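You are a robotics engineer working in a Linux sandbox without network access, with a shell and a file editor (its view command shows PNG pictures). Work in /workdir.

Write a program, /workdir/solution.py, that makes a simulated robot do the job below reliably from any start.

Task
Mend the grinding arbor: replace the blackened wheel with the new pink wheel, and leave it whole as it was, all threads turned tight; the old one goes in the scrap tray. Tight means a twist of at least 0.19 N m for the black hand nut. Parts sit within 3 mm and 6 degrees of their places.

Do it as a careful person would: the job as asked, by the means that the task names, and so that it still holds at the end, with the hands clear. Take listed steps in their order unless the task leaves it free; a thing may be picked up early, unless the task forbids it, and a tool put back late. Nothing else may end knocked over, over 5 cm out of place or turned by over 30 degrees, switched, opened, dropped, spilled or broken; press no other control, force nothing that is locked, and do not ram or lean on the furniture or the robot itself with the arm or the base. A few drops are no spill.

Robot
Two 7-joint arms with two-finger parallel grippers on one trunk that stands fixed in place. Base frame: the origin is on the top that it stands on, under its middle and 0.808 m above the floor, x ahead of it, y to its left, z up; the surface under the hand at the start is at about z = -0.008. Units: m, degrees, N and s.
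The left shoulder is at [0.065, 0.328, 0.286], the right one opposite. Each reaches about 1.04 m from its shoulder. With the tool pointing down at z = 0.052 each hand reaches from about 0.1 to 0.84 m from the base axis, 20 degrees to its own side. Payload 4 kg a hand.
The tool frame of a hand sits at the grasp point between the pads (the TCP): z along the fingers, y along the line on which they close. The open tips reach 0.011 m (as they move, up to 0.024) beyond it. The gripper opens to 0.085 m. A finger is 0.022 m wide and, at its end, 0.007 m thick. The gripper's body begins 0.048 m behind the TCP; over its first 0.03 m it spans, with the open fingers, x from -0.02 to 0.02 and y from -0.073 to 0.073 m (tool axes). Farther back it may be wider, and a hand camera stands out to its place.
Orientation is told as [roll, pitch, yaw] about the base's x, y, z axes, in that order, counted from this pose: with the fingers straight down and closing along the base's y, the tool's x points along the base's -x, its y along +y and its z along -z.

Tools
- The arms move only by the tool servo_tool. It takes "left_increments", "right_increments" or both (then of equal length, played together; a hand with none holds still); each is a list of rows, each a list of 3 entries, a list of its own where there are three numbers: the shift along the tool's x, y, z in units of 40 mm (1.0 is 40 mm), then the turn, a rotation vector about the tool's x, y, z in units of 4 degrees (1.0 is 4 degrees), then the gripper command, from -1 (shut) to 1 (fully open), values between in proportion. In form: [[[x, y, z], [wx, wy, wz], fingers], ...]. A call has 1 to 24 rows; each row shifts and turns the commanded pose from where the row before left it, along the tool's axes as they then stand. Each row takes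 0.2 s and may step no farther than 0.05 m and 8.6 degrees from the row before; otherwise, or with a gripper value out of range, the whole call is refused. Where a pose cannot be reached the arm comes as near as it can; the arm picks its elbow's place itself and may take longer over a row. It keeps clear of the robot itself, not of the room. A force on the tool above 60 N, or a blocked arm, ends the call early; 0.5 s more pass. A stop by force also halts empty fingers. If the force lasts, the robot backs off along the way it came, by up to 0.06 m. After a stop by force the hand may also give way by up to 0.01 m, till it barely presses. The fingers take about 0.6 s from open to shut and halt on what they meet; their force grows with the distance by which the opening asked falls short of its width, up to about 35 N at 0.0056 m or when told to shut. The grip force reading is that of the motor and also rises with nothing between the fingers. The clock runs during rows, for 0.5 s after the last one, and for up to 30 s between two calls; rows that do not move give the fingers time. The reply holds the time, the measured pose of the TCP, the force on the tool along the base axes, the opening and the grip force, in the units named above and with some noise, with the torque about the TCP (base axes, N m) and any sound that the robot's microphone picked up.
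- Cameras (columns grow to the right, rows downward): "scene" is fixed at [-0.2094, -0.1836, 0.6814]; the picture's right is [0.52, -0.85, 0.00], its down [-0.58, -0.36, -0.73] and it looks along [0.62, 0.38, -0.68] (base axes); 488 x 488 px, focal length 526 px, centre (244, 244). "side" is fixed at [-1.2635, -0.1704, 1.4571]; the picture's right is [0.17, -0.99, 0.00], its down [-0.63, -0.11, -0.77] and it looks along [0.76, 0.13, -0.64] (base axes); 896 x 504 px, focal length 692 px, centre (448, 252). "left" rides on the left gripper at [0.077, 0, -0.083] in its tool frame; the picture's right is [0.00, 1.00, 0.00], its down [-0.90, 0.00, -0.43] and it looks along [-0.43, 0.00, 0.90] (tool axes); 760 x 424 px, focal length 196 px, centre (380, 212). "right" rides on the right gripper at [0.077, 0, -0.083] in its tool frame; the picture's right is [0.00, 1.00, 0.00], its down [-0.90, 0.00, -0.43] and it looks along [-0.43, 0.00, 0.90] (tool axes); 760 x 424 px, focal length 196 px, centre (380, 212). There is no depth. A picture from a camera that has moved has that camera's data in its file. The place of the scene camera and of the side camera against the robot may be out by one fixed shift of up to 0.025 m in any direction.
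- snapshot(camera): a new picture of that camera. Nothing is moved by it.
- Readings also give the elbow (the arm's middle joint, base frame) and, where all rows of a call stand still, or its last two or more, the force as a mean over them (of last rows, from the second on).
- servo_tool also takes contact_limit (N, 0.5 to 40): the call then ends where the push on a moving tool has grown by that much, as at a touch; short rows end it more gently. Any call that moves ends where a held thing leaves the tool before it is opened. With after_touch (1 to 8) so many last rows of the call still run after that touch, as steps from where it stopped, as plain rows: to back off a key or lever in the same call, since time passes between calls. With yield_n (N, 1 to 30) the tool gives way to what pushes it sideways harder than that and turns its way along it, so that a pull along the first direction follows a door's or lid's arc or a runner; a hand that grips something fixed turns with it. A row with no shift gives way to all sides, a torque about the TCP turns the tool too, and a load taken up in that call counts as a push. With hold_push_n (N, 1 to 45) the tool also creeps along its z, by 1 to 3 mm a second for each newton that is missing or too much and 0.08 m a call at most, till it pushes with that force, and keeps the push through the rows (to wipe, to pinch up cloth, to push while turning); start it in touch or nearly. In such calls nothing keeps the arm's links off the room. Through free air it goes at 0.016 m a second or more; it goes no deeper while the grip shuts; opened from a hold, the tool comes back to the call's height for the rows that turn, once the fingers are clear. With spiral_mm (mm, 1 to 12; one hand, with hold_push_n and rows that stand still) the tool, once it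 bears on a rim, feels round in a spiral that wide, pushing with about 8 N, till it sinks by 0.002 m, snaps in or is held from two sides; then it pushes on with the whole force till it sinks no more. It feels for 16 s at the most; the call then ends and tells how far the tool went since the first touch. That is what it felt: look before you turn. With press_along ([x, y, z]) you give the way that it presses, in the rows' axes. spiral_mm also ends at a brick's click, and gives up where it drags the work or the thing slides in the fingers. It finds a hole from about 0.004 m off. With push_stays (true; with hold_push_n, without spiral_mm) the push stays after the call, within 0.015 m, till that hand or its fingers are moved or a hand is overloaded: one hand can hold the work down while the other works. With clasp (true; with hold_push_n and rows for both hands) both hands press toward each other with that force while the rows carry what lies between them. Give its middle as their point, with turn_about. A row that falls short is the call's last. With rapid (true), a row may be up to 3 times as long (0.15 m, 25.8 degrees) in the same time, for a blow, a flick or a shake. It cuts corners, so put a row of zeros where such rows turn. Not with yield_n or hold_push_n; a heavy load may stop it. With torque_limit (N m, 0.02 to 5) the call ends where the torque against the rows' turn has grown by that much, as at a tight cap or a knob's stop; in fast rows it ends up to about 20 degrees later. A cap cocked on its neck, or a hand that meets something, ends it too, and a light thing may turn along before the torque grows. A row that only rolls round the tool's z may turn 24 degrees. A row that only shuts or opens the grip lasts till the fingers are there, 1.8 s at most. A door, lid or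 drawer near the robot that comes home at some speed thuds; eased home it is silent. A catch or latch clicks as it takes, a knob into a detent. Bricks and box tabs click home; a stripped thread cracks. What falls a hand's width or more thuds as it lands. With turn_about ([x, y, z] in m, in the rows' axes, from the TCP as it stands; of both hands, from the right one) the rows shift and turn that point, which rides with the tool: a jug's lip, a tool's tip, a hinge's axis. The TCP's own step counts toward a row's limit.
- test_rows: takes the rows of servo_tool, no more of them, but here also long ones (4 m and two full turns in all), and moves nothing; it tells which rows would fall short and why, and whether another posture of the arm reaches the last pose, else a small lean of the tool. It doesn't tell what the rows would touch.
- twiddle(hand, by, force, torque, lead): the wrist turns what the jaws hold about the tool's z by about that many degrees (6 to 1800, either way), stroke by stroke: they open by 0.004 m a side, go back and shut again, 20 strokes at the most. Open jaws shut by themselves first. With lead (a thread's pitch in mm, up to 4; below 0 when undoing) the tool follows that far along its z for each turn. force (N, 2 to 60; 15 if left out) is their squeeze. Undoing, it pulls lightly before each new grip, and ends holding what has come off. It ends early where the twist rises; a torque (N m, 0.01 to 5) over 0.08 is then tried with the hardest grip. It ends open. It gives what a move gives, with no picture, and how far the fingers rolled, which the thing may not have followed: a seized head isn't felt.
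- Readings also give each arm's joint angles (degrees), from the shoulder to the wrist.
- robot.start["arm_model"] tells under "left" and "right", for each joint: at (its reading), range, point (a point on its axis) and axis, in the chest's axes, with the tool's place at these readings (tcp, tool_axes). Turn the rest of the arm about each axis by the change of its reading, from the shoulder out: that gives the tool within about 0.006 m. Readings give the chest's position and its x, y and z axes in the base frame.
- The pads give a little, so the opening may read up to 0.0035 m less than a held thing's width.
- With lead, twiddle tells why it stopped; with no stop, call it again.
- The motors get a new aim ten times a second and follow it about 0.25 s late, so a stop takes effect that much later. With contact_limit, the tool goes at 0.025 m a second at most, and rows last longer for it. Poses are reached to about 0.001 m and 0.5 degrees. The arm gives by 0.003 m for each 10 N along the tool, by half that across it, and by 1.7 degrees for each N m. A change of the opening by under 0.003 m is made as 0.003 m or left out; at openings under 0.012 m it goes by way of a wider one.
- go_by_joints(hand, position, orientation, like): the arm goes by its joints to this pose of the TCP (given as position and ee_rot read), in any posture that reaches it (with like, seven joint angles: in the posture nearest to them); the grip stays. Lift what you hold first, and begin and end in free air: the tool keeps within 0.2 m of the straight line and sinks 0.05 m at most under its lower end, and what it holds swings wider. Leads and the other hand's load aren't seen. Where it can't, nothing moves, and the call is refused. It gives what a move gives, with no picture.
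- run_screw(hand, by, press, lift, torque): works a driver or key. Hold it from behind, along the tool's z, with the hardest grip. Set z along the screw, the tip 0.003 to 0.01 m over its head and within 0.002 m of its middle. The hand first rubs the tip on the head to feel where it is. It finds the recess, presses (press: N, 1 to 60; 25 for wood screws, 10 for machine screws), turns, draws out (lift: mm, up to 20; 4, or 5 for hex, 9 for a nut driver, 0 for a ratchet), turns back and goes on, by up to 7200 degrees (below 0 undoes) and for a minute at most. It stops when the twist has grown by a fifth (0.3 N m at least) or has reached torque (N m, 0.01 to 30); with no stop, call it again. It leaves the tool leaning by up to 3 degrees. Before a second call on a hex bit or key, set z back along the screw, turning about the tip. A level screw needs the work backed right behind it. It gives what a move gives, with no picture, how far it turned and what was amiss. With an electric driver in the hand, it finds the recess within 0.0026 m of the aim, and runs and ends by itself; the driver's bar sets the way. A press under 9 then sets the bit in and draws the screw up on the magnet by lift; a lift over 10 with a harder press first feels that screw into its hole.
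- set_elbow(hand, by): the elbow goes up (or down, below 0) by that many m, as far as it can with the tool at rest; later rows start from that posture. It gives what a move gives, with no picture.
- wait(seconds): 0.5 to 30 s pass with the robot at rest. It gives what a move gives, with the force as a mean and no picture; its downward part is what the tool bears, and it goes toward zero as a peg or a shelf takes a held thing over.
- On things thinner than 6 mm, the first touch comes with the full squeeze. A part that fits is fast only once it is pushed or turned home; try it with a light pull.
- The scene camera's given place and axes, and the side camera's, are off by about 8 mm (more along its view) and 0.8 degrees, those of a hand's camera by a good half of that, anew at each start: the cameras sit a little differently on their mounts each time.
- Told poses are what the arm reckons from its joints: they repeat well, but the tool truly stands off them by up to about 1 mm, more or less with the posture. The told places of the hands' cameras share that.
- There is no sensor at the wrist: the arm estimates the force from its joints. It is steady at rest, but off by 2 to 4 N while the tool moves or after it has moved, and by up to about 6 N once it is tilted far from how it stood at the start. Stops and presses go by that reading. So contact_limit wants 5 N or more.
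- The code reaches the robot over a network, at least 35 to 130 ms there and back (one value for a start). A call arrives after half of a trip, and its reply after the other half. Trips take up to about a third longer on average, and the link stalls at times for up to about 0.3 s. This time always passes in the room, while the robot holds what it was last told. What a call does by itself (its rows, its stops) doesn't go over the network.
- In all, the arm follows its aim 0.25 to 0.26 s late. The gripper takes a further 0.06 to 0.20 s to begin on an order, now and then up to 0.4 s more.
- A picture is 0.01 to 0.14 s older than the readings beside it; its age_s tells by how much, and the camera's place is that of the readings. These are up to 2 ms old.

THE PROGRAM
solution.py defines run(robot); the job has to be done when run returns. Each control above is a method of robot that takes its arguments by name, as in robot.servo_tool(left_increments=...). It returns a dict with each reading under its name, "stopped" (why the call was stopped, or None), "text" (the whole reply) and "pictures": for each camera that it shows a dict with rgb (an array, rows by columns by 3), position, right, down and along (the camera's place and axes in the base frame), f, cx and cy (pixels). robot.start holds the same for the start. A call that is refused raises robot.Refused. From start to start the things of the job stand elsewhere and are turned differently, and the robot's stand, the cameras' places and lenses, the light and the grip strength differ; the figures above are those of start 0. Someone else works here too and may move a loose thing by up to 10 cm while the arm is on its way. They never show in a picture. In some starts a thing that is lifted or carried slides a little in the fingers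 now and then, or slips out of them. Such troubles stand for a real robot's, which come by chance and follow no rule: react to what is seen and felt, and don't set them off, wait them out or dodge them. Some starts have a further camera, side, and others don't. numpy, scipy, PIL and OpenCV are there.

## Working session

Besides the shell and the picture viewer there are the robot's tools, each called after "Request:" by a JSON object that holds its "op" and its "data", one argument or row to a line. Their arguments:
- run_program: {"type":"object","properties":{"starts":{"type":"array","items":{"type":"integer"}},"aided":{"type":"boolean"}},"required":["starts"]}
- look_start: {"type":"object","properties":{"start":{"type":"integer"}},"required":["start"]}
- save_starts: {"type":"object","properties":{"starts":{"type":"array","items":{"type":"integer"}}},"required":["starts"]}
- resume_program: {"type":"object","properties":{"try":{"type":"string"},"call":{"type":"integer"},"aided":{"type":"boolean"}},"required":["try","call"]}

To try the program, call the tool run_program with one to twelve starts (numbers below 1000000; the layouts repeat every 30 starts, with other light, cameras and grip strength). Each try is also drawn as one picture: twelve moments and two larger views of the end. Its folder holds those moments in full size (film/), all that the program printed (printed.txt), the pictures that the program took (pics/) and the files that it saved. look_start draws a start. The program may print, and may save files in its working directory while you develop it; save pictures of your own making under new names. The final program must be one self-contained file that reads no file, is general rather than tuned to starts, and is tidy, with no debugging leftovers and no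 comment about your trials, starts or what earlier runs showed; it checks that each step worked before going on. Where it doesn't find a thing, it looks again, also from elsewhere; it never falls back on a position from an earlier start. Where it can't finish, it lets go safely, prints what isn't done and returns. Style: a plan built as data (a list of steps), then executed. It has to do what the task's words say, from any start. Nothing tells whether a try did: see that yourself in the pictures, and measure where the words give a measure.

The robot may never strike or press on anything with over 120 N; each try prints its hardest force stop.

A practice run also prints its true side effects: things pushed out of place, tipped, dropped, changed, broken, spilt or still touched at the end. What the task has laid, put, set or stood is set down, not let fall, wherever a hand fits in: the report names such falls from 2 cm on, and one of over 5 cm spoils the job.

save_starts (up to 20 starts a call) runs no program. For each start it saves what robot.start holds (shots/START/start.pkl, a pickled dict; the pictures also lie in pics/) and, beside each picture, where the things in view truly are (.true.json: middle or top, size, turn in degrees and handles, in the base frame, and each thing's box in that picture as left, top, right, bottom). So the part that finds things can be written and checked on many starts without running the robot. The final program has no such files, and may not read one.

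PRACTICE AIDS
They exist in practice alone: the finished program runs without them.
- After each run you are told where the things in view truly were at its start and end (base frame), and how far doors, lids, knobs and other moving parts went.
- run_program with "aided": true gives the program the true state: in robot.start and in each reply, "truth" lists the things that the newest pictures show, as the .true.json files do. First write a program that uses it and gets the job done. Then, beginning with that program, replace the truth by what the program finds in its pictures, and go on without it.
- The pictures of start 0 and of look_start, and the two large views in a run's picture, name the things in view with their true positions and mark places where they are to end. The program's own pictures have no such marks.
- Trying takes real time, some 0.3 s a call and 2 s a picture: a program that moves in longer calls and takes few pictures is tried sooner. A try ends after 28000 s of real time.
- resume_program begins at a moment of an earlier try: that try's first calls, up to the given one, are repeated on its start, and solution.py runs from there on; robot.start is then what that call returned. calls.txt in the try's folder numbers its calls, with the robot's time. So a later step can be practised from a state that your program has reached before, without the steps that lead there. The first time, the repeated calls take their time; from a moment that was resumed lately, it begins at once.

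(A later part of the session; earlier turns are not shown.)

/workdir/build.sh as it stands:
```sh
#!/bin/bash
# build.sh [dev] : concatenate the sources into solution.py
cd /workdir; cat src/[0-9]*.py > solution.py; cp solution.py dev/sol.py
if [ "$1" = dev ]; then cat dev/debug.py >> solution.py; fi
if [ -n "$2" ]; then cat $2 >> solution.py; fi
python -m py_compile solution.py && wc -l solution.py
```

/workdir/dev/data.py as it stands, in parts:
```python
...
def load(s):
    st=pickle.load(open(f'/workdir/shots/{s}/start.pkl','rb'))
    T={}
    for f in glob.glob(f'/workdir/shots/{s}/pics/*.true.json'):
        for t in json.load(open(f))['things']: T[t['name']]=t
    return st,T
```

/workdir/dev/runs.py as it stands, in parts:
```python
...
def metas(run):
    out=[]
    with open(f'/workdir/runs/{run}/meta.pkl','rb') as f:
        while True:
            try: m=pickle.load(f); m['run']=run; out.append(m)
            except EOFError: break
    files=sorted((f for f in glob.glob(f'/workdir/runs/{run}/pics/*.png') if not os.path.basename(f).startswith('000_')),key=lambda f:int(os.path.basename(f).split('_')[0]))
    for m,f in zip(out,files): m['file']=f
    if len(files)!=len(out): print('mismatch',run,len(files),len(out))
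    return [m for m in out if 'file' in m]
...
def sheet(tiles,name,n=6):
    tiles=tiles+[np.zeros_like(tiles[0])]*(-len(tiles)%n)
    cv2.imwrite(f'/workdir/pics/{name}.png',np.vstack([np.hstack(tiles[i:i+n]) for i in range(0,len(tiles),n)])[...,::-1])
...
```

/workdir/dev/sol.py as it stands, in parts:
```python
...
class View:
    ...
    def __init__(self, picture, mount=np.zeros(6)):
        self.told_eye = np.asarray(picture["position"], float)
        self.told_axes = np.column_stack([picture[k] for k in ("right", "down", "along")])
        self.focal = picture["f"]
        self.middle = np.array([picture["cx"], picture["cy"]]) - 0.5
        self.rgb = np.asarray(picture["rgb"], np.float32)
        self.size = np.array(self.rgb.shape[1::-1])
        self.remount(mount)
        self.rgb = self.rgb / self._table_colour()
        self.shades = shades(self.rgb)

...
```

Request:
{"op": "run_program", "data": {
  "starts": [0,6,13,27],
  "aided": true
}}

```text
start 0: the program ran to its end; ended at 698 s after 440 calls; force stops 0; side effects: none; picture: runs/025_start0/film.png
truly, at the start (base frame, m): pink wheel middle [0.479, 0.352, 0.002], turned 48.0 degrees; thin green wheel middle [0.35, 0.151, 0.074], turned -133.0 degrees; steel flange middle [0.35, 0.151, 0.086], turned -133.0 degrees; black hand nut middle [0.35, 0.151, 0.101], turned -133.0 degrees; blackened wheel middle [0.35, 0.151, 0.044], turned -133.0 degrees; scrap top [0.219, -0.072, -0.004], turned -136.0 degrees; leaflet middle [0.496, -0.113, 0.125], turned -132.0 degrees; coarse blue wheel middle [0.577, 0.309, 0.0], turned -133.0 degrees; scrap tray middle [0.219, -0.072, 0.007], turned -136.0 degrees
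truly, at the end (base frame, m): pink wheel middle [0.479, 0.352, 0.002], turned 48.0 degrees; wide brass spacer middle [0.35, 0.151, 0.061], turned -133.0 degrees; thin green wheel middle [0.35, 0.151, 0.074], turned -133.0 degrees; steel flange middle [0.35, 0.151, 0.086], turned -133.0 degrees; black hand nut middle [0.35, 0.151, 0.101], turned 30.0 degrees; blackened wheel middle [0.35, 0.151, 0.044], turned -133.0 degrees; scrap top [0.219, -0.072, -0.004], turned -136.0 degrees
turned []
rise 6.0
turned 0
While trying to start the hand nut on its thread: the nut was upside down and has been turned over.
rise 11.25
The arbor is mended and the blackened wheel is in the scrap tray.
calls 440 real 524s cpu 15s

start 6: the program ran to its end; ended at 705 s after 443 calls; force stops 0; side effects: none; picture: runs/025_start6/film.png
truly, at the start (base frame, m): pink wheel middle [0.326, 0.281, 0.007], turned 127.0 degrees; wide brass spacer middle [0.28, 0.123, 0.066], turned -124.0 degrees; thin green wheel middle [0.28, 0.123, 0.079], turned -124.0 degrees; steel flange middle [0.28, 0.123, 0.091], turned -124.0 degrees; black hand nut middle [0.28, 0.123, 0.106], turned -124.0 degrees; blackened wheel middle [0.28, 0.123, 0.049], turned -124.0 degrees; scrap top [0.194, -0.089, 0.001], turned -123.0 degrees; leaflet middle [0.607, 0.09, 0.13], turned -128.0 degrees; scrap tray middle [0.194, -0.089, 0.012], turned -123.0 degrees; coarse blue wheel middle [0.482, 0.312, 0.005], turned -124.0 degrees
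truly, at the end (base frame, m): pink wheel middle [0.326, 0.281, 0.007], turned 127.0 degrees; wide brass spacer middle [0.28, 0.123, 0.066], turned -124.0 degrees; thin green wheel middle [0.28, 0.123, 0.079], turned -124.0 degrees; steel flange middle [0.28, 0.123, 0.091], turned -124.0 degrees; black hand nut middle [0.28, 0.123, 0.106], turned 40.0 degrees; blackened wheel middle [0.28, 0.123, 0.049], turned -124.0 degrees; scrap top [0.194, -0.089, 0.001], turned -123.0 degrees
turned []
rise 4.5
turned 0
While trying to start the hand nut on its thread: the nut was upside down and has been turned over.
rise 9.75
The arbor is mended and the blackened wheel is in the scrap tray.
calls 443 real 548s cpu 14s

start 13: the program ran to its end; ended at 693 s after 454 calls; force stops 0; side effects: none; picture: runs/025_start13/film.png
truly, at the start (base frame, m): pink wheel middle [0.283, 0.055, 0.002], turned -179.0 degrees; wide brass spacer middle [0.457, 0.032, 0.061], turned 10.0 degrees; thin green wheel middle [0.457, 0.032, 0.074], turned 10.0 degrees; steel flange middle [0.457, 0.032, 0.086], turned 10.0 degrees; black hand nut middle [0.457, 0.032, 0.1], turned 10.0 degrees; blackened wheel middle [0.457, 0.032, 0.044], turned 10.0 degrees; scrap top [0.717, -0.029, -0.004], turned 34.0 degrees; leaflet middle [0.461, 0.294, 0.125], turned 26.0 degrees; coarse blue wheel middle [0.181, 0.042, 0.0], turned 10.0 degrees
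truly, at the end (base frame, m): pink wheel middle [0.283, 0.055, 0.002], turned -179.0 degrees; wide brass spacer middle [0.457, 0.032, 0.061], turned 10.0 degrees; thin green wheel middle [0.457, 0.032, 0.074], turned 10.0 degrees; steel flange middle [0.457, 0.032, 0.086], turned 10.0 degrees; black hand nut middle [0.457, 0.032, 0.1], turned 67.0 degrees; blackened wheel middle [0.457, 0.032, 0.044], turned 10.0 degrees; scrap top [0.717, -0.029, -0.004], turned 34.0 degrees; leaflet middle [0.461, 0.294, 0.125], turned 26.0 degrees
turned 180
rise 4.75
While trying to start the hand nut on its thread: the black hand nut slipped out of the fingers.
rise 9.5
The arbor is mended and the blackened wheel is in the scrap tray.
calls 454 real 538s cpu 14s

start 27: the program ran to its end; ended at 786 s after 491 calls; force stops 0; side effects: none; picture: runs/025_start27/film.png
truly, at the start (base frame, m): pink wheel middle [0.179, -0.177, 0.005], turned -157.0 degrees; wide brass spacer middle [0.406, 0.006, 0.064], turned 1.0 degrees; thin green wheel middle [0.406, 0.006, 0.077], turned 1.0 degrees; steel flange middle [0.406, 0.006, 0.089], turned 1.0 degrees; black hand nut middle [0.406, 0.006, 0.104], turned 1.0 degrees; blackened wheel middle [0.406, 0.006, 0.047], turned 1.0 degrees; scrap top [0.602, 0.032, -0.001], turned 6.0 degrees; leaflet middle [0.499, 0.329, 0.128], turned 4.0 degrees; scrap tray middle [0.602, 0.032, 0.01], turned 6.0 degrees
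truly, at the end (base frame, m): pink wheel middle [0.179, -0.177, 0.005], turned -157.0 degrees; wide brass spacer middle [0.406, 0.006, 0.064], turned 1.0 degrees; thin green wheel middle [0.406, 0.006, 0.077], turned 1.0 degrees; steel flange middle [0.406, 0.006, 0.089], turned 1.0 degrees; black hand nut middle [0.406, 0.006, 0.104], turned -108.0 degrees; blackened wheel middle [0.406, 0.006, 0.047], turned 1.0 degrees; scrap top [0.602, 0.032, -0.001], turned 6.0 degrees; leaflet middle [0.499, 0.329, 0.128], turned 4.0 degrees
While trying to flip: the black hand nut slipped out of the fingers.
While trying to flip: the black hand nut slipped out of the fingers.
turned []
rise 4.25
turned 0
While trying to start the hand nut on its thread: the nut was upside down and has been turned over.
rise 8.75
The arbor is mended and the blackened wheel is in the scrap tray.
calls 491 real 577s cpu 17s
```

```bash
cd /workdir; grep -n "SETBACK\|LANDED\|set_down/probe\|set_down/set_jaws\|pick_up/shut_on\|heard" runs/022_start10/log.txt | head -24 | sed -E 's/\[-?[0-9]+ -?[0-9]+ -?[0-9]+ -?[0-9]+ -?[0-9]+ -?[0-9]+ -?[0-9]+\]//' | cut -c1-170; echo; grep -h "heard" runs/0{15,16,24,25}_*/log.txt | awk '{print $4, $(NF-1), $NF}' | sort | uniq -c
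```

```text
163:143 230s l take_off/lay_aside/set_down/go [-2. 58.9 163.8] [-0.2 -0.1 -97.8] F [2.2 -0.8 1.1] Tz -0.05 w 40.3 g 0  heard: thud
164:!!!!! SETBACK the black hand nut slipped out of the fingers
204:172 267s l take_off/pick_up/shut_on/set_jaws [74.8 247.8 25.2] [0.1 0. 119.9] F [1.5 -0.7 -0.1] Tz 0.08 w 35.3 g 41 
207:##### LANDED nut r259 z0 t180
212:179 277s l take_off/lay_aside/set_down/probe [-59.1 119.4 25.3] [0. 0.1 165.2] F [1.5 0.2 1. ] Tz 0.19 w 35.3 g 41  TOUCH
213:180 278s l take_off/lay_aside/set_down/set_jaws [-59.1 119.4 25.2] [0. 0.1 165.2] F [1.7 -0.1 0.7] Tz 0.20 w 45.6 g 0 
232:199 305s l take_off/lay_aside/set_down/probe [39.7 120.3 24.4] [0.2 0.3 -150.2] F [-0.3 0. 0.3] Tz 0.01 w 42.0 g 40  TOUCH
233:200 306s l take_off/lay_aside/set_down/set_jaws [39.7 120.3 24.3] [0.2 0.3 -149.7] F [0.2 -0.2 0.7] Tz 0.04 w 52.1 g 0 
250:217 330s l take_off/lay_aside/set_down/go/follow [-100.1 40. 153.4] [-0.1 0.1 -149.8] F [2.8 -0.5 -0.8] Tz 0.08 w 0.0 g 33  heard: thud stopped in row 13 (left hand):
251:!!!!! SETBACK the thin green wheel slipped out of the fingers
275:236 352s l take_off/pick_up/shut_on/set_jaws [-89.5 31.9 25.9] [0.6 0.4 -150.2] F [2. -1.9 7.2] Tz 0.05 w 55.7 g 40 
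281:!!!!! SETBACK the thin green wheel slipped out of the fingers
305:260 376s l take_off/pick_up/shut_on/set_jaws [-101.3 37.7 21.4] [0.2 0.1 -150.1] F [0.9 0.8 -0.6] Tz 0.08 w 55.7 g 40 
312:267 385s l take_off/lay_aside/set_down/probe [-99.4 39.3 21.4] [0.3 0.1 -150. ] F [1.5 0.6 -1.3] Tz 0.14 w 55.7 g 40  TOUCH
313:268 386s l take_off/lay_aside/set_down/set_jaws [-99.5 39.4 21.4] [0.2 0. -150. ] F [1.4 0.7 -1.9] Tz 0.14 w 66.5 g 0 
331:286 410s l take_off/lay_aside/set_down/go [12.5 64.3 163.5] [0.1 0. 142.4] F [2.7 -0.8 -0.1] Tz 0.04 w 41.3 g 0  heard: thud
332:!!!!! SETBACK the brass spacer slipped out of the fingers
338:##### LANDED space r132 z7 t155
377:314 442s l take_off/pick_up/shut_on/set_jaws [6.4 132. 24.9] [-0.2 0.1 165.3] F [1.7 0. -0.3] Tz 0.17 w 36.0 g 41 
384:321 452s l take_off/lay_aside/set_down/probe [-0.5 219.9 24.5] [-0.2 0.2 164.9] F [1.7 -0.1 -3. ] Tz 0.04 w 35.5 g 41  TOUCH
385:322 453s l take_off/lay_aside/set_down/set_jaws [-0.4 219.9 24.6] [-0.2 0.2 164.9] F [1.8 -0.2 -2. ] Tz 0.04 w 46.3 g 0 
404:340 478s l scrap/inspect_tray/look_down/go [-28.1 8.7 160.6] [0.1 0. 142.4] F [1.2 0. 0.3] Tz 0.08 w 61.2 g 0  heard: thud
405:!!!!! SETBACK the blackened wheel slipped out of the fingers
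657:!!!!! SETBACK the blackened wheel is nowhere to be seen on the table

      2 put_on/present/go/follow measured one
      1 take_off/lay_aside/set_down/go/follow measured one
```

```bash
cd /workdir; ./build.sh; rm -rf dev/src_bak3; cp -r src dev/src_bak3; grep -n -i "truth\|open(\|pickle\|debug\|trial\|start [0-9]" solution.py; md5sum solution.py
```

```text
1705 solution.py
4a9f0ec3ed03e5cb0ff056d55f86d10a  solution.py
```

Request:
{"op": "run_program", "data": {
  "starts": [122,123,124,125,126,127,128,129,130,131,132,133]
}}

```text
start 122: the program ran to its end; ended at 815 s after 556 calls; force stops 0; side effects: none; picture: runs/026_start122/film.png
truly, at the start (base frame, m): pink wheel middle [0.834, 0.144, 0.006], turned -16.0 degrees; wide brass spacer middle [0.577, -0.01, 0.065], turned 179.0 degrees; thin green wheel middle [0.577, -0.01, 0.078], turned 179.0 degrees; steel flange middle [0.577, -0.01, 0.09], turned 179.0 degrees; black hand nut middle [0.577, -0.01, 0.105], turned 179.0 degrees; blackened wheel middle [0.577, -0.01, 0.048], turned 179.0 degrees; scrap top [0.372, -0.075, 0.0], turned 167.0 degrees; scrap tray middle [0.372, -0.075, 0.011], turned 167.0 degrees; leaflet middle [0.661, -0.321, 0.129], turned 176.0 degrees
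truly, at the end (base frame, m): pink wheel middle [0.577, -0.01, 0.048], turned -88.0 degrees; wide brass spacer middle [0.577, -0.01, 0.065], turned -171.0 degrees; thin green wheel middle [0.577, -0.01, 0.078], turned 179.0 degrees; steel flange middle [0.577, -0.01, 0.09], turned 179.0 degrees; black hand nut middle [0.577, -0.01, 0.105], turned 171.0 degrees; blackened wheel middle [0.371, -0.076, 0.01], turned -168.0 degrees; scrap top [0.372, -0.075, 0.0], turned 167.0 degrees; leaflet middle [0.661, -0.321, 0.129], turned 176.0 degrees
While trying to take off the spacer: the brass spacer slipped out of the fingers.
The arbor is mended and the blackened wheel is in the scrap tray.

start 123: the program ran to its end; ended at 745 s after 506 calls; force stops 0; side effects: none; picture: runs/026_start123/film.png
truly, at the start (base frame, m): pink wheel middle [0.836, 0.056, 0.002], turned 132.0 degrees; wide brass spacer middle [0.492, -0.017, 0.061], turned 177.0 degrees; thin green wheel middle [0.492, -0.017, 0.074], turned 177.0 degrees; steel flange middle [0.492, -0.017, 0.086], turned 177.0 degrees; black hand nut middle [0.492, -0.017, 0.101], turned 177.0 degrees; blackened wheel middle [0.492, -0.017, 0.044], turned 177.0 degrees; scrap top [0.204, 0.024, -0.004], turned 180.0 degrees; leaflet middle [0.471, -0.288, 0.125], turned -180.0 degrees; scrap tray middle [0.204, 0.024, 0.007], turned 180.0 degrees
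truly, at the end (base frame, m): pink wheel middle [0.492, -0.017, 0.044], turned -133.0 degrees; wide brass spacer middle [0.492, -0.016, 0.061], turned 177.0 degrees; thin green wheel middle [0.492, -0.017, 0.074], turned 177.0 degrees; steel flange middle [0.492, -0.017, 0.086], turned 164.0 degrees; black hand nut middle [0.492, -0.017, 0.101], turned -143.0 degrees; blackened wheel middle [0.206, 0.024, 0.006], turned 96.0 degrees; scrap top [0.204, 0.024, -0.004], turned 180.0 degrees; leaflet middle [0.471, -0.288, 0.125], turned -180.0 degrees
The arbor is mended and the blackened wheel is in the scrap tray.

start 124: the program ran to its end; ended at 804 s after 519 calls; force stops 0; side effects: none; picture: runs/026_start124/film.png
truly, at the start (base frame, m): pink wheel middle [0.201, 0.181, 0.01], turned 51.0 degrees; thin green wheel middle [0.247, 0.091, 0.082], turned -75.0 degrees; steel flange middle [0.247, 0.091, 0.094], turned -75.0 degrees; black hand nut middle [0.247, 0.091, 0.109], turned -75.0 degrees; blackened wheel middle [0.247, 0.091, 0.052], turned -75.0 degrees; scrap top [0.242, -0.216, 0.004], turned -49.0 degrees; leaflet middle [0.537, 0.154, 0.133], turned -68.0 degrees; scrap tray middle [0.242, -0.216, 0.015], turned -49.0 degrees; coarse blue wheel middle [0.233, 0.367, 0.008], turned -75.0 degrees
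truly, at the end (base frame, m): pink wheel middle [0.247, 0.091, 0.052], turned 42.0 degrees; wide brass spacer middle [0.247, 0.091, 0.069], turned -75.0 degrees; thin green wheel middle [0.247, 0.091, 0.082], turned -121.0 degrees; steel flange middle [0.247, 0.091, 0.094], turned -75.0 degrees; black hand nut middle [0.247, 0.091, 0.109], turned -160.0 degrees; blackened wheel middle [0.245, -0.214, 0.014], turned -141.0 degrees; scrap top [0.242, -0.216, 0.004], turned -49.0 degrees
The arbor is mended and the blackened wheel is in the scrap tray.

start 125: the program ran to its end; ended at 748 s after 495 calls; force stops 0; side effects: none; picture: runs/026_start125/film.png
truly, at the start (base frame, m): pink wheel middle [0.627, -0.102, 0.008], turned -139.0 degrees; thin green wheel middle [0.508, -0.074, 0.08], turned 169.0 degrees; steel flange middle [0.508, -0.074, 0.092], turned 169.0 degrees; black hand nut middle [0.508, -0.074, 0.106], turned 169.0 degrees; blackened wheel middle [0.508, -0.074, 0.05], turned 169.0 degrees; scrap top [0.33, 0.003, 0.002], turned 156.0 degrees; leaflet middle [0.441, -0.34, 0.131], turned 156.0 degrees; scrap tray middle [0.33, 0.003, 0.013], turned 156.0 degrees; coarse blue wheel middle [0.761, -0.186, 0.006], turned 169.0 degrees
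truly, at the end (base frame, m): pink wheel middle [0.507, -0.074, 0.05], turned -170.0 degrees; thin green wheel middle [0.507, -0.074, 0.08], turned -144.0 degrees; steel flange middle [0.508, -0.074, 0.092], turned -176.0 degrees; black hand nut middle [0.508, -0.074, 0.106], turned -146.0 degrees; blackened wheel middle [0.33, 0.004, 0.012], turned 169.0 degrees; scrap top [0.33, 0.003, 0.002], turned 156.0 degrees; leaflet middle [0.441, -0.34, 0.131], turned 156.0 degrees
The arbor is mended and the blackened wheel is in the scrap tray.

start 126: the program ran to its end; ended at 848 s after 596 calls; force stops 0; side effects: none; picture: runs/026_start126/film.png
truly, at the start (base frame, m): pink wheel middle [0.326, 0.281, 0.005], turned 127.0 degrees; wide brass spacer middle [0.28, 0.123, 0.064], turned -124.0 degrees; thin green wheel middle [0.28, 0.123, 0.077], turned -124.0 degrees; steel flange middle [0.28, 0.123, 0.089], turned -124.0 degrees; black hand nut middle [0.28, 0.123, 0.104], turned -124.0 degrees; blackened wheel middle [0.28, 0.123, 0.047], turned -124.0 degrees; scrap top [0.194, -0.089, -0.001], turned -123.0 degrees; leaflet middle [0.607, 0.09, 0.128], turned -128.0 degrees; scrap tray middle [0.194, -0.089, 0.01], turned -123.0 degrees; coarse blue wheel middle [0.482, 0.312, 0.003], turned -124.0 degrees
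truly, at the end (base frame, m): pink wheel middle [0.281, 0.123, 0.047], turned 72.0 degrees; wide brass spacer middle [0.241, 0.242, 0.002], turned -113.0 degrees; thin green wheel middle [0.321, 0.003, 0.001], turned -128.0 degrees; steel flange middle [0.4, 0.163, 0.001], turned -128.0 degrees; black hand nut middle [0.161, 0.183, 0.003], turned 111.0 degrees; blackened wheel middle [0.193, -0.09, 0.009], turned -8.0 degrees; scrap top [0.194, -0.089, -0.001], turned -123.0 degrees
While trying to put the spacer back: the brass spacer has shifted in the fingers and needs a new grasp.
While trying to put the spacer back: the brass spacer has shifted in the fingers and needs a new grasp.
While trying to put the spacer back: the brass spacer has shifted in the fingers and needs a new grasp.
While trying to put the spacer back: the brass spacer has shifted in the fingers and needs a new grasp.
While trying to put the spacer back: the brass spacer has shifted in the fingers and needs a new grasp.
While trying to put the spacer back: the brass spacer has shifted in the fingers and needs a new grasp.
While trying to put the spacer back: the brass spacer has shifted in the fingers and needs a new grasp.
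While trying to put the spacer back: the brass spacer has shifted in the fingers and needs a new grasp.
While trying to put the spacer back: the brass spacer has shifted in the fingers and needs a new grasp.
While trying to put the spacer back: the brass spacer slipped out of the fingers.
Not done: put the spacer back; put the green wheel back; put the flange back; start the hand nut on its thread; turn the hand nut tight; take the hands away.

start 127: the program ran to its end; ended at 750 s after 496 calls; force stops 0; side effects: none; picture: runs/026_start127/film.png
truly, at the start (base frame, m): pink wheel middle [0.525, 0.387, 0.005], turned 102.0 degrees; wide brass spacer middle [0.4, 0.378, 0.064], turned -129.0 degrees; thin green wheel middle [0.4, 0.378, 0.077], turned -129.0 degrees; steel flange middle [0.4, 0.378, 0.089], turned -129.0 degrees; black hand nut middle [0.4, 0.378, 0.104], turned -129.0 degrees; blackened wheel middle [0.4, 0.378, 0.047], turned -129.0 degrees; scrap top [0.213, 0.166, -0.001], turned -103.0 degrees; scrap tray middle [0.213, 0.166, 0.01], turned -103.0 degrees; leaflet middle [0.671, 0.183, 0.128], turned -116.0 degrees; coarse blue wheel middle [0.616, 0.55, 0.003], turned -129.0 degrees
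truly, at the end (base frame, m): pink wheel middle [0.399, 0.378, 0.047], turned 154.0 degrees; wide brass spacer middle [0.4, 0.377, 0.064], turned -129.0 degrees; thin green wheel middle [0.4, 0.377, 0.077], turned -129.0 degrees; steel flange middle [0.4, 0.377, 0.089], turned -129.0 degrees; black hand nut middle [0.4, 0.378, 0.104], turned -90.0 degrees; blackened wheel middle [0.212, 0.166, 0.009], turned 178.0 degrees; scrap top [0.213, 0.166, -0.001], turned -103.0 degrees
The arbor is mended and the blackened wheel is in the scrap tray.

start 128: the program ran to its end; ended at 754 s after 501 calls; force stops 0; side effects: none; picture: runs/026_start128/film.png
truly, at the start (base frame, m): pink wheel middle [0.941, 0.104, 0.004], turned 2.0 degrees; thin green wheel middle [0.542, 0.009, 0.076], turned 178.0 degrees; steel flange middle [0.542, 0.009, 0.088], turned 178.0 degrees; black hand nut middle [0.542, 0.009, 0.102], turned 178.0 degrees; blackened wheel middle [0.542, 0.009, 0.046], turned 178.0 degrees; scrap top [0.262, 0.015, -0.002], turned -146.0 degrees; scrap tray middle [0.262, 0.015, 0.009], turned -146.0 degrees; leaflet middle [0.599, -0.286, 0.127], turned -173.0 degrees
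truly, at the end (base frame, m): pink wheel middle [0.542, 0.009, 0.046], turned -32.0 degrees; thin green wheel middle [0.542, 0.009, 0.076], turned 179.0 degrees; steel flange middle [0.542, 0.009, 0.088], turned 179.0 degrees; black hand nut middle [0.542, 0.009, 0.102], turned -44.0 degrees; blackened wheel middle [0.263, 0.015, 0.008], turned -177.0 degrees; scrap top [0.262, 0.015, -0.002], turned -146.0 degrees; leaflet middle [0.599, -0.286, 0.127], turned -173.0 degrees
The arbor is mended and the blackened wheel is in the scrap tray.

start 129: the program ran to its end; ended at 784 s after 524 calls; force stops 0; side effects: none; picture: runs/026_start129/film.png
truly, at the start (base frame, m): pink wheel middle [0.789, 0.085, 0.009], turned -49.0 degrees; wide brass spacer middle [0.575, -0.027, 0.068], turned 178.0 degrees; thin green wheel middle [0.575, -0.027, 0.081], turned 178.0 degrees; steel flange middle [0.575, -0.027, 0.093], turned 178.0 degrees; black hand nut middle [0.575, -0.027, 0.107], turned 178.0 degrees; blackened wheel middle [0.575, -0.027, 0.051], turned 178.0 degrees; scrap top [0.36, 0.066, 0.003], turned 176.0 degrees; scrap tray middle [0.36, 0.066, 0.014], turned 176.0 degrees; leaflet middle [0.505, -0.232, 0.132], turned 169.0 degrees
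truly, at the end (base frame, m): pink wheel middle [0.575, -0.027, 0.051], turned -55.0 degrees; wide brass spacer middle [0.575, -0.027, 0.068], turned 177.0 degrees; thin green wheel middle [0.575, -0.027, 0.081], turned -151.0 degrees; steel flange middle [0.575, -0.027, 0.093], turned 177.0 degrees; black hand nut middle [0.575, -0.027, 0.107], turned -75.0 degrees; blackened wheel middle [0.359, 0.067, 0.013], turned 153.0 degrees; scrap top [0.36, 0.066, 0.003], turned 176.0 degrees; leaflet middle [0.505, -0.232, 0.132], turned 169.0 degrees
The arbor is mended and the blackened wheel is in the scrap tray.

start 130: the program ran to its end; ended at 1257 s after 823 calls; force stops 0; side effects: none; picture: runs/026_start130/film.png
truly, at the start (base frame, m): pink wheel middle [0.663, 0.124, 0.001], turned -40.0 degrees; wide brass spacer middle [0.543, -0.043, 0.06], turned 173.0 degrees; thin green wheel middle [0.543, -0.043, 0.073], turned 173.0 degrees; steel flange middle [0.543, -0.043, 0.085], turned 173.0 degrees; black hand nut middle [0.543, -0.043, 0.1], turned 173.0 degrees; blackened wheel middle [0.543, -0.043, 0.043], turned 173.0 degrees; scrap top [0.304, 0.011, -0.005], turned -153.0 degrees; leaflet middle [0.471, -0.216, 0.124], turned 172.0 degrees; scrap tray middle [0.304, 0.011, 0.006], turned -153.0 degrees
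truly, at the end (base frame, m): pink wheel middle [0.544, -0.043, 0.043], turned -108.0 degrees; wide brass spacer middle [0.544, -0.043, 0.06], turned 173.0 degrees; thin green wheel middle [0.544, -0.043, 0.073], turned 174.0 degrees; steel flange middle [0.544, -0.043, 0.085], turned -96.0 degrees; black hand nut middle [0.543, -0.043, 0.1], turned 138.0 degrees; blackened wheel middle [0.304, 0.011, 0.005], turned -179.0 degrees; scrap top [0.304, 0.011, -0.005], turned -153.0 degrees; leaflet middle [0.471, -0.216, 0.124], turned 172.0 degrees
While trying to start the hand nut on its thread: the black hand nut slipped out of the fingers.
While trying to start the hand nut on its thread: the black hand nut slipped out of the fingers.
While trying to start the hand nut on its thread: the black hand nut slipped out of the fingers.
While trying to start the hand nut on its thread: the nut was upside down and has been turned over.
The arbor is mended and the blackened wheel is in the scrap tray.

start 131: the program ran to its end; ended at 771 s after 519 calls; force stops 0; side effects: none; picture: runs/026_start131/film.png
truly, at the start (base frame, m): pink wheel middle [0.353, -0.006, 0.0], turned 137.0 degrees; wide brass spacer middle [0.513, -0.022, 0.059], turned 2.0 degrees; thin green wheel middle [0.513, -0.022, 0.072], turned 2.0 degrees; steel flange middle [0.513, -0.022, 0.084], turned 2.0 degrees; black hand nut middle [0.513, -0.022, 0.099], turned 2.0 degrees; blackened wheel middle [0.513, -0.022, 0.042], turned 2.0 degrees; scrap top [0.723, -0.024, -0.006], turned 42.0 degrees; leaflet middle [0.602, 0.191, 0.123], turned 0.0 degrees; coarse blue wheel middle [0.241, 0.029, -0.002], turned 2.0 degrees
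truly, at the end (base frame, m): pink wheel middle [0.512, -0.022, 0.042], turned 141.0 degrees; wide brass spacer middle [0.512, -0.022, 0.059], turned 1.0 degrees; thin green wheel middle [0.513, -0.021, 0.072], turned 46.0 degrees; steel flange middle [0.512, -0.022, 0.084], turned 0.0 degrees; black hand nut middle [0.513, -0.022, 0.099], turned 23.0 degrees; blackened wheel middle [0.724, -0.022, 0.004], turned 42.0 degrees; scrap top [0.723, -0.024, -0.006], turned 42.0 degrees; leaflet middle [0.602, 0.191, 0.123], turned 0.0 degrees
The arbor is mended and the blackened wheel is in the scrap tray.

start 132: the program ran to its end; ended at 719 s after 479 calls; force stops 0; side effects: none; picture: runs/026_start132/film.png
truly, at the start (base frame, m): pink wheel middle [0.286, 0.201, 0.004], turned 100.0 degrees; wide brass spacer middle [0.25, 0.021, 0.063], turned -87.0 degrees; thin green wheel middle [0.25, 0.021, 0.076], turned -87.0 degrees; steel flange middle [0.25, 0.021, 0.088], turned -87.0 degrees; black hand nut middle [0.25, 0.021, 0.102], turned -87.0 degrees; blackened wheel middle [0.25, 0.021, 0.046], turned -87.0 degrees; scrap top [0.313, -0.184, -0.002], turned -101.0 degrees; leaflet middle [0.589, 0.013, 0.126], turned -77.0 degrees; scrap tray middle [0.313, -0.184, 0.009], turned -101.0 degrees; coarse blue wheel middle [0.297, 0.293, 0.002], turned -87.0 degrees
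truly, at the end (base frame, m): pink wheel middle [0.25, 0.02, 0.046], turned 41.0 degrees; wide brass spacer middle [0.25, 0.021, 0.063], turned -72.0 degrees; thin green wheel middle [0.25, 0.021, 0.076], turned -87.0 degrees; steel flange middle [0.25, 0.021, 0.088], turned -162.0 degrees; black hand nut middle [0.25, 0.021, 0.102], turned 18.0 degrees; blackened wheel middle [0.313, -0.184, 0.008], turned -14.0 degrees; scrap top [0.313, -0.184, -0.002], turned -101.0 degrees
The arbor is mended and the blackened wheel is in the scrap tray.

start 133: the program ran to its end; ended at 850 s after 536 calls; force stops 0; side effects: none; picture: runs/026_start133/film.png
truly, at the start (base frame, m): pink wheel middle [0.283, 0.055, 0.006], turned -179.0 degrees; wide brass spacer middle [0.457, 0.032, 0.065], turned 10.0 degrees; thin green wheel middle [0.457, 0.032, 0.078], turned 10.0 degrees; steel flange middle [0.457, 0.032, 0.09], turned 10.0 degrees; black hand nut middle [0.457, 0.032, 0.105], turned 10.0 degrees; blackened wheel middle [0.457, 0.032, 0.048], turned 10.0 degrees; scrap top [0.717, -0.029, 0.0], turned 34.0 degrees; leaflet middle [0.461, 0.294, 0.129], turned 26.0 degrees; scrap tray middle [0.717, -0.029, 0.011], turned 34.0 degrees; coarse blue wheel middle [0.181, 0.042, 0.004], turned 10.0 degrees
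truly, at the end (base frame, m): pink wheel middle [0.457, 0.032, 0.048], turned -92.0 degrees; wide brass spacer middle [0.458, 0.032, 0.065], turned 9.0 degrees; thin green wheel middle [0.458, 0.032, 0.078], turned 11.0 degrees; steel flange middle [0.458, 0.032, 0.09], turned 11.0 degrees; black hand nut middle [0.457, 0.032, 0.105], turned 18.0 degrees; blackened wheel middle [0.716, -0.031, 0.01], turned -63.0 degrees; scrap top [0.717, -0.029, 0.0], turned 34.0 degrees; leaflet middle [0.461, 0.294, 0.129], turned 26.0 degrees
The arbor is mended and the blackened wheel is in the scrap tray.
```

```bash
cd /workdir/dev; cat t_slide.py | head -40; python - <<'E'
from runs import *
run='026_start126'
fs=sorted(glob.glob(f'/workdir/runs/{run}/pics/*.png'),key=lambda f:int(os.path.basename(f).split('_')[0]))[-42:]
ims=[]
for f in fs:
    p=json.load(open(f[:-4]+'.json')); z=p['position'][2]
    im=np.array(Image.open(f).convert('RGB'))
    c=im[235:275,355:405].reshape(-1,3).mean(0)
    if c[0]<1.3*c[2]: continue
    im=cv2.resize(im[195:300,320:440],None,fx=2.5,fy=2.5,interpolation=cv2.INTER_CUBIC); cv2.putText(im,os.path.basename(f)+f' {z:.3f}',(2,14),0,0.5,(255,0,0),1); ims.append(im)
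sheet(ims[:12],'slid126',4)
E
```

```text
from runs import *
D=[]
for run in sorted(os.listdir('/workdir/runs')):
  if not run.startswith(tuple(sys.argv[1:])): continue
  for m in metas(run):
    if m.get('load') and 'sight_load' in m['where']:
        part=PARTS[m['load'][0]]; t=true(m,part)
        R=m['axes']; ring=Ring(part,m['pose'][0]+R@m['load'][1],R@m['load'][2]); v=view(m)
        d=R.T@(np.array(t[0])-ring.centre)*1000 if t else np.full(3,np.nan)
        zs=np.arange(-0.005,0.012,0.00025)
        a=zs[np.argmax([support(v,[ring._replace(centre=ring.centre+z*R[:,2])]) for z in zs])]*1000
        b=zs[np.argmax([support(v,[top_face(ring._replace(centre=ring.centre+z*R[:,2]))]) for z in zs])]*1000
        if 'take_up' in m['where']: ref=(d,a,b)
        else:
            D.append((a-ref[1],b-ref[2]))
            if max(abs(a-ref[1]),abs(b-ref[2]))>0.6 or np.nanmax(np.append(abs(d-ref[0]),0))>1.5: print(run,part.name,'true',d-ref[0],'tilt',t and t[1],f'outline {a-ref[1]:.2f} face {b-ref[2]:.2f}')
print(len(D))
```

View /workdir/pics/slid126.png

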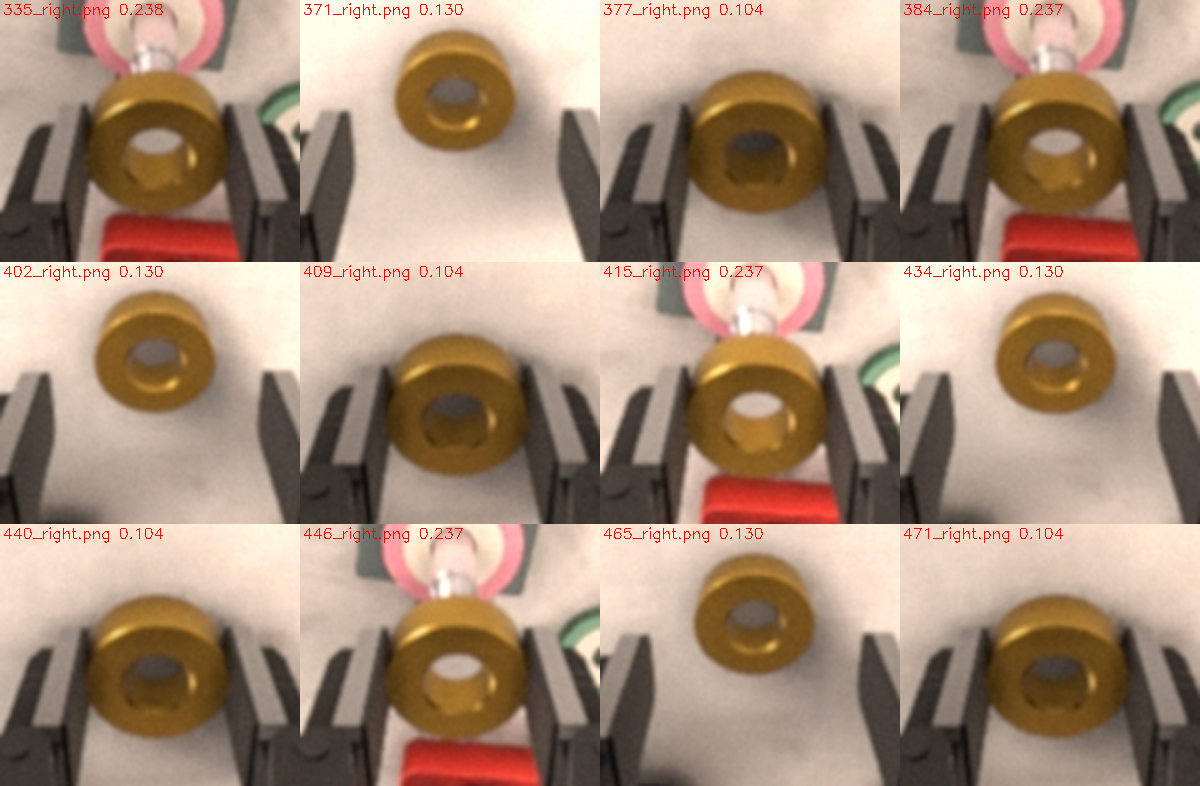

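```bash
cd /workdir; sed -n '377,403p' runs/026_start126/calls.txt | awk '{printf "%s:%s:%s  ",$1,$2,substr($4,1,5)}'; echo; sed -n '409,435p' runs/026_start126/calls.txt | awk '{printf "%s:%s:%s  ",$1,$2,substr($4,1,5)}'; echo; ./build.sh dev
```

```text
377:573.1:servo  378:574.3:servo  379:575.5:servo  380:578.3:servo  381:578.5:test_  382:580.7:servo  383:581.8:wait  384:581.9:snaps  385:583.2:servo  386:583.3:test_  387:585.8:servo  388:586.9:wait  389:587.0:snaps  390:587.8:servo  391:589.8:servo  392:590.9:wait  393:591.9:servo  394:593.0:wait  395:593.1:snaps  396:594.4:servo  397:594.6:test_  398:597.6:servo  399:598.9:servo  400:600.0:wait  401:600.0:snaps  402:600.9:servo  403:601.2:test_  
409:613.2:servo  410:615.8:servo  411:615.9:test_  412:618.1:servo  413:619.2:wait  414:619.4:snaps  415:620.7:servo  416:620.8:test_  417:623.2:servo  418:624.3:wait  419:624.4:snaps  420:625.2:servo  421:627.0:servo  422:628.1:wait  423:629.4:servo  424:630.4:wait  425:630.5:snaps  426:631.8:servo  427:632.0:test_  428:635.0:servo  429:636.2:servo  430:637.3:wait  431:637.4:snaps  432:638.3:servo  433:638.6:test_  434:642.0:servo  435:642.8:servo  
1770 solution.py
```

Request:
{"op": "run_program", "data": {
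  "starts": [126],
  "aided": true
}}

```text
start 126: the program ran to its end; ended at 776 s after 498 calls; force stops 0; side effects: none; picture: runs/027_start126/film.png
truly, at the start (base frame, m): pink wheel middle [0.326, 0.281, 0.005], turned 127.0 degrees; wide brass spacer middle [0.28, 0.123, 0.064], turned -124.0 degrees; thin green wheel middle [0.28, 0.123, 0.077], turned -124.0 degrees; steel flange middle [0.28, 0.123, 0.089], turned -124.0 degrees; black hand nut middle [0.28, 0.123, 0.104], turned -124.0 degrees; blackened wheel middle [0.28, 0.123, 0.047], turned -124.0 degrees; scrap top [0.194, -0.089, -0.001], turned -123.0 degrees; leaflet middle [0.607, 0.09, 0.128], turned -128.0 degrees; scrap tray middle [0.194, -0.089, 0.01], turned -123.0 degrees; coarse blue wheel middle [0.482, 0.312, 0.003], turned -124.0 degrees
truly, at the end (base frame, m): pink wheel middle [0.28, 0.123, 0.047], turned 71.0 degrees; wide brass spacer middle [0.281, 0.123, 0.064], turned -110.0 degrees; thin green wheel middle [0.281, 0.123, 0.077], turned -124.0 degrees; steel flange middle [0.281, 0.123, 0.089], turned -125.0 degrees; black hand nut middle [0.28, 0.123, 0.104], turned -65.0 degrees; blackened wheel middle [0.193, -0.091, 0.009], turned -9.0 degrees; scrap top [0.194, -0.089, -0.001], turned -123.0 degrees
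The arbor is mended and the blackened wheel is in the scrap tray.
calls 498 real 596s cpu 13s
```

```bash
cd /workdir; ls; ls runs | tail -8; wc -l src/*; grep sight_load runs/027_start126/log.txt | head -40
```

```text
__pycache__
build.sh
dev
pics
runs
shots
solution.py
src
start0
tools_dump.py
026_start127
026_start128
026_start129
026_start130
026_start131
026_start132
026_start133
027_start126
  114 src/00_head.py
  202 src/10_vision.py
  300 src/20_fit.py
  303 src/30_arm.py
  117 src/40_bench.py
  669 src/50_job.py
 1705 total
145 255s r take_off/lift_off/take_up/sight_load/look/rest [-0.2 -0.3 145.5] [0.1 0.1 4. ] F [0.2 1. -1.5] Tz -0.04 w 35.2 g 43 [31 52 -64 88 48 71 82]
146 SNAP right take_off/lift_off/take_up/sight_load/look
> sight_load 0.75
166 286s r take_off/lift_off/take_up/sight_load/look/rest [0.3 0.1 112.1] [-0.2 -0.1 -116.1] F [1.1 -0.5 1.1] Tz -0.08 w 41.6 g 43 [76 39 19 92 -15 52 13]
167 SNAP right take_off/lift_off/take_up/sight_load/look
> sight_load -1.0
186 315s r take_off/lift_off/take_up/sight_load/look/rest [-0.2 0.1 99.7] [0.2 0. -116.1] F [2.9 0. 1. ] Tz -0.05 w 55.7 g 43 [75 40 18 92 -15 50 12]
187 SNAP right take_off/lift_off/take_up/sight_load/look
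> sight_load 0.0
206 345s r take_off/lift_off/take_up/sight_load/look/rest [-0.4 -0.2 87.7] [0.2 -0.3 -116. ] F [0.5 0.4 0.8] Tz 0.14 w 35.5 g 43 [74 41 17 93 -14 49 12]
207 SNAP right take_off/lift_off/take_up/sight_load/look
> sight_load -1.25
226 377s r scrap/lift_off/take_up/sight_load/look/rest [-0. 0.3 63.8] [0.2 0.2 -115.7] F [1.4 1.6 1.6] Tz 0.04 w 55.7 g 43 [74 43 17 94 -16 45 14]
227 SNAP right scrap/lift_off/take_up/sight_load/look
> sight_load -1.75
256 420s r put_on/present/pick_up/take_up/sight_load/look/rest [45.1 157.9 21.7] [0.2 0.2 -59.8] F [1.3 1.7 1.7] Tz 0.01 w 55.7 g 44 [70 65 10 51 -10 64 59]
257 SNAP right put_on/present/pick_up/take_up/sight_load/look
> sight_load -2.75
262 429s r put_on/present/load_has_slid/sight_load/look/rest [-0.1 0.6 154.6] [0. 0.1 -116.1] F [1.3 1.2 1.1] Tz -0.04 w 55.7 g 44 [78 36 23 89 -16 58 13]
263 SNAP right put_on/present/load_has_slid/sight_load/look
> sight_load -3.0
288 463s r put_on/present/pick_up/take_up/sight_load/look/rest [-140.1 -39.6 25.7] [0. -0.1 -104.7] F [1.8 -0.2 -1.4] Tz 0.17 w 35.5 g 44 [88 40 14 112 -18 30 14]
289 SNAP right put_on/present/pick_up/take_up/sight_load/look
> sight_load -0.75
294 470s r put_on/present/load_has_slid/sight_load/look/rest [0.4 0.1 159.1] [0. 0. -116.2] F [1.4 1.3 0.6] Tz 0.18 w 35.5 g 44 [78 35 23 89 -16 59 13]
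295 SNAP right put_on/present/load_has_slid/sight_load/look
> sight_load -0.25
321 503s r put_on/present/pick_up/take_up/sight_load/look/rest [39.1 -119. 21.5] [-0.1 0.1 -119.9] F [1.6 0.8 0.5] Tz -0.07 w 55.7 g 44 [63 41 16 112 -22 30 29]
322 SNAP right put_on/present/pick_up/take_up/sight_load/look
> sight_load -2.25
327 510s r put_on/present/load_has_slid/sight_load/look/rest [-0. -0.1 154.3] [0.2 -0.1 -116.5] F [1.8 0. 1.3] Tz 0.06 w 55.7 g 44 [77 36 22 89 -15 58 12]
328 SNAP right put_on/present/load_has_slid/sight_load/look
> sight_load -2.25
352 540s r put_on/present/pick_up/take_up/sight_load/look/rest [119.6 40.9 24.5] [0. 0. -119.8] F [1.8 0.7 0.8] Tz 0.04 w 41.6 g 44 [65 57 20 72 -21 55 19]
353 SNAP right put_on/present/pick_up/take_up/sight_load/look
> sight_load -3.0
358 547s r put_on/present/load_has_slid/sight_load/look/rest [-0.4 0.7 157.3] [0. 0.1 -116.4] F [2.5 -0.5 1. ] Tz -0.06 w 41.6 g 43 [78 36 23 89 -15 59 12]
359 SNAP right put_on/present/load_has_slid/sight_load/look
> sight_load -2.75
383 574s r start_nut/present/pick_up/take_up/sight_load/look/rest [-120.5 59.9 25.4] [0.1 -0.1 -150. ] F [1.6 1. 1.6] Tz 0.10 w 35.2 g 44 [94 50 25 91 -27 45 -27]
```

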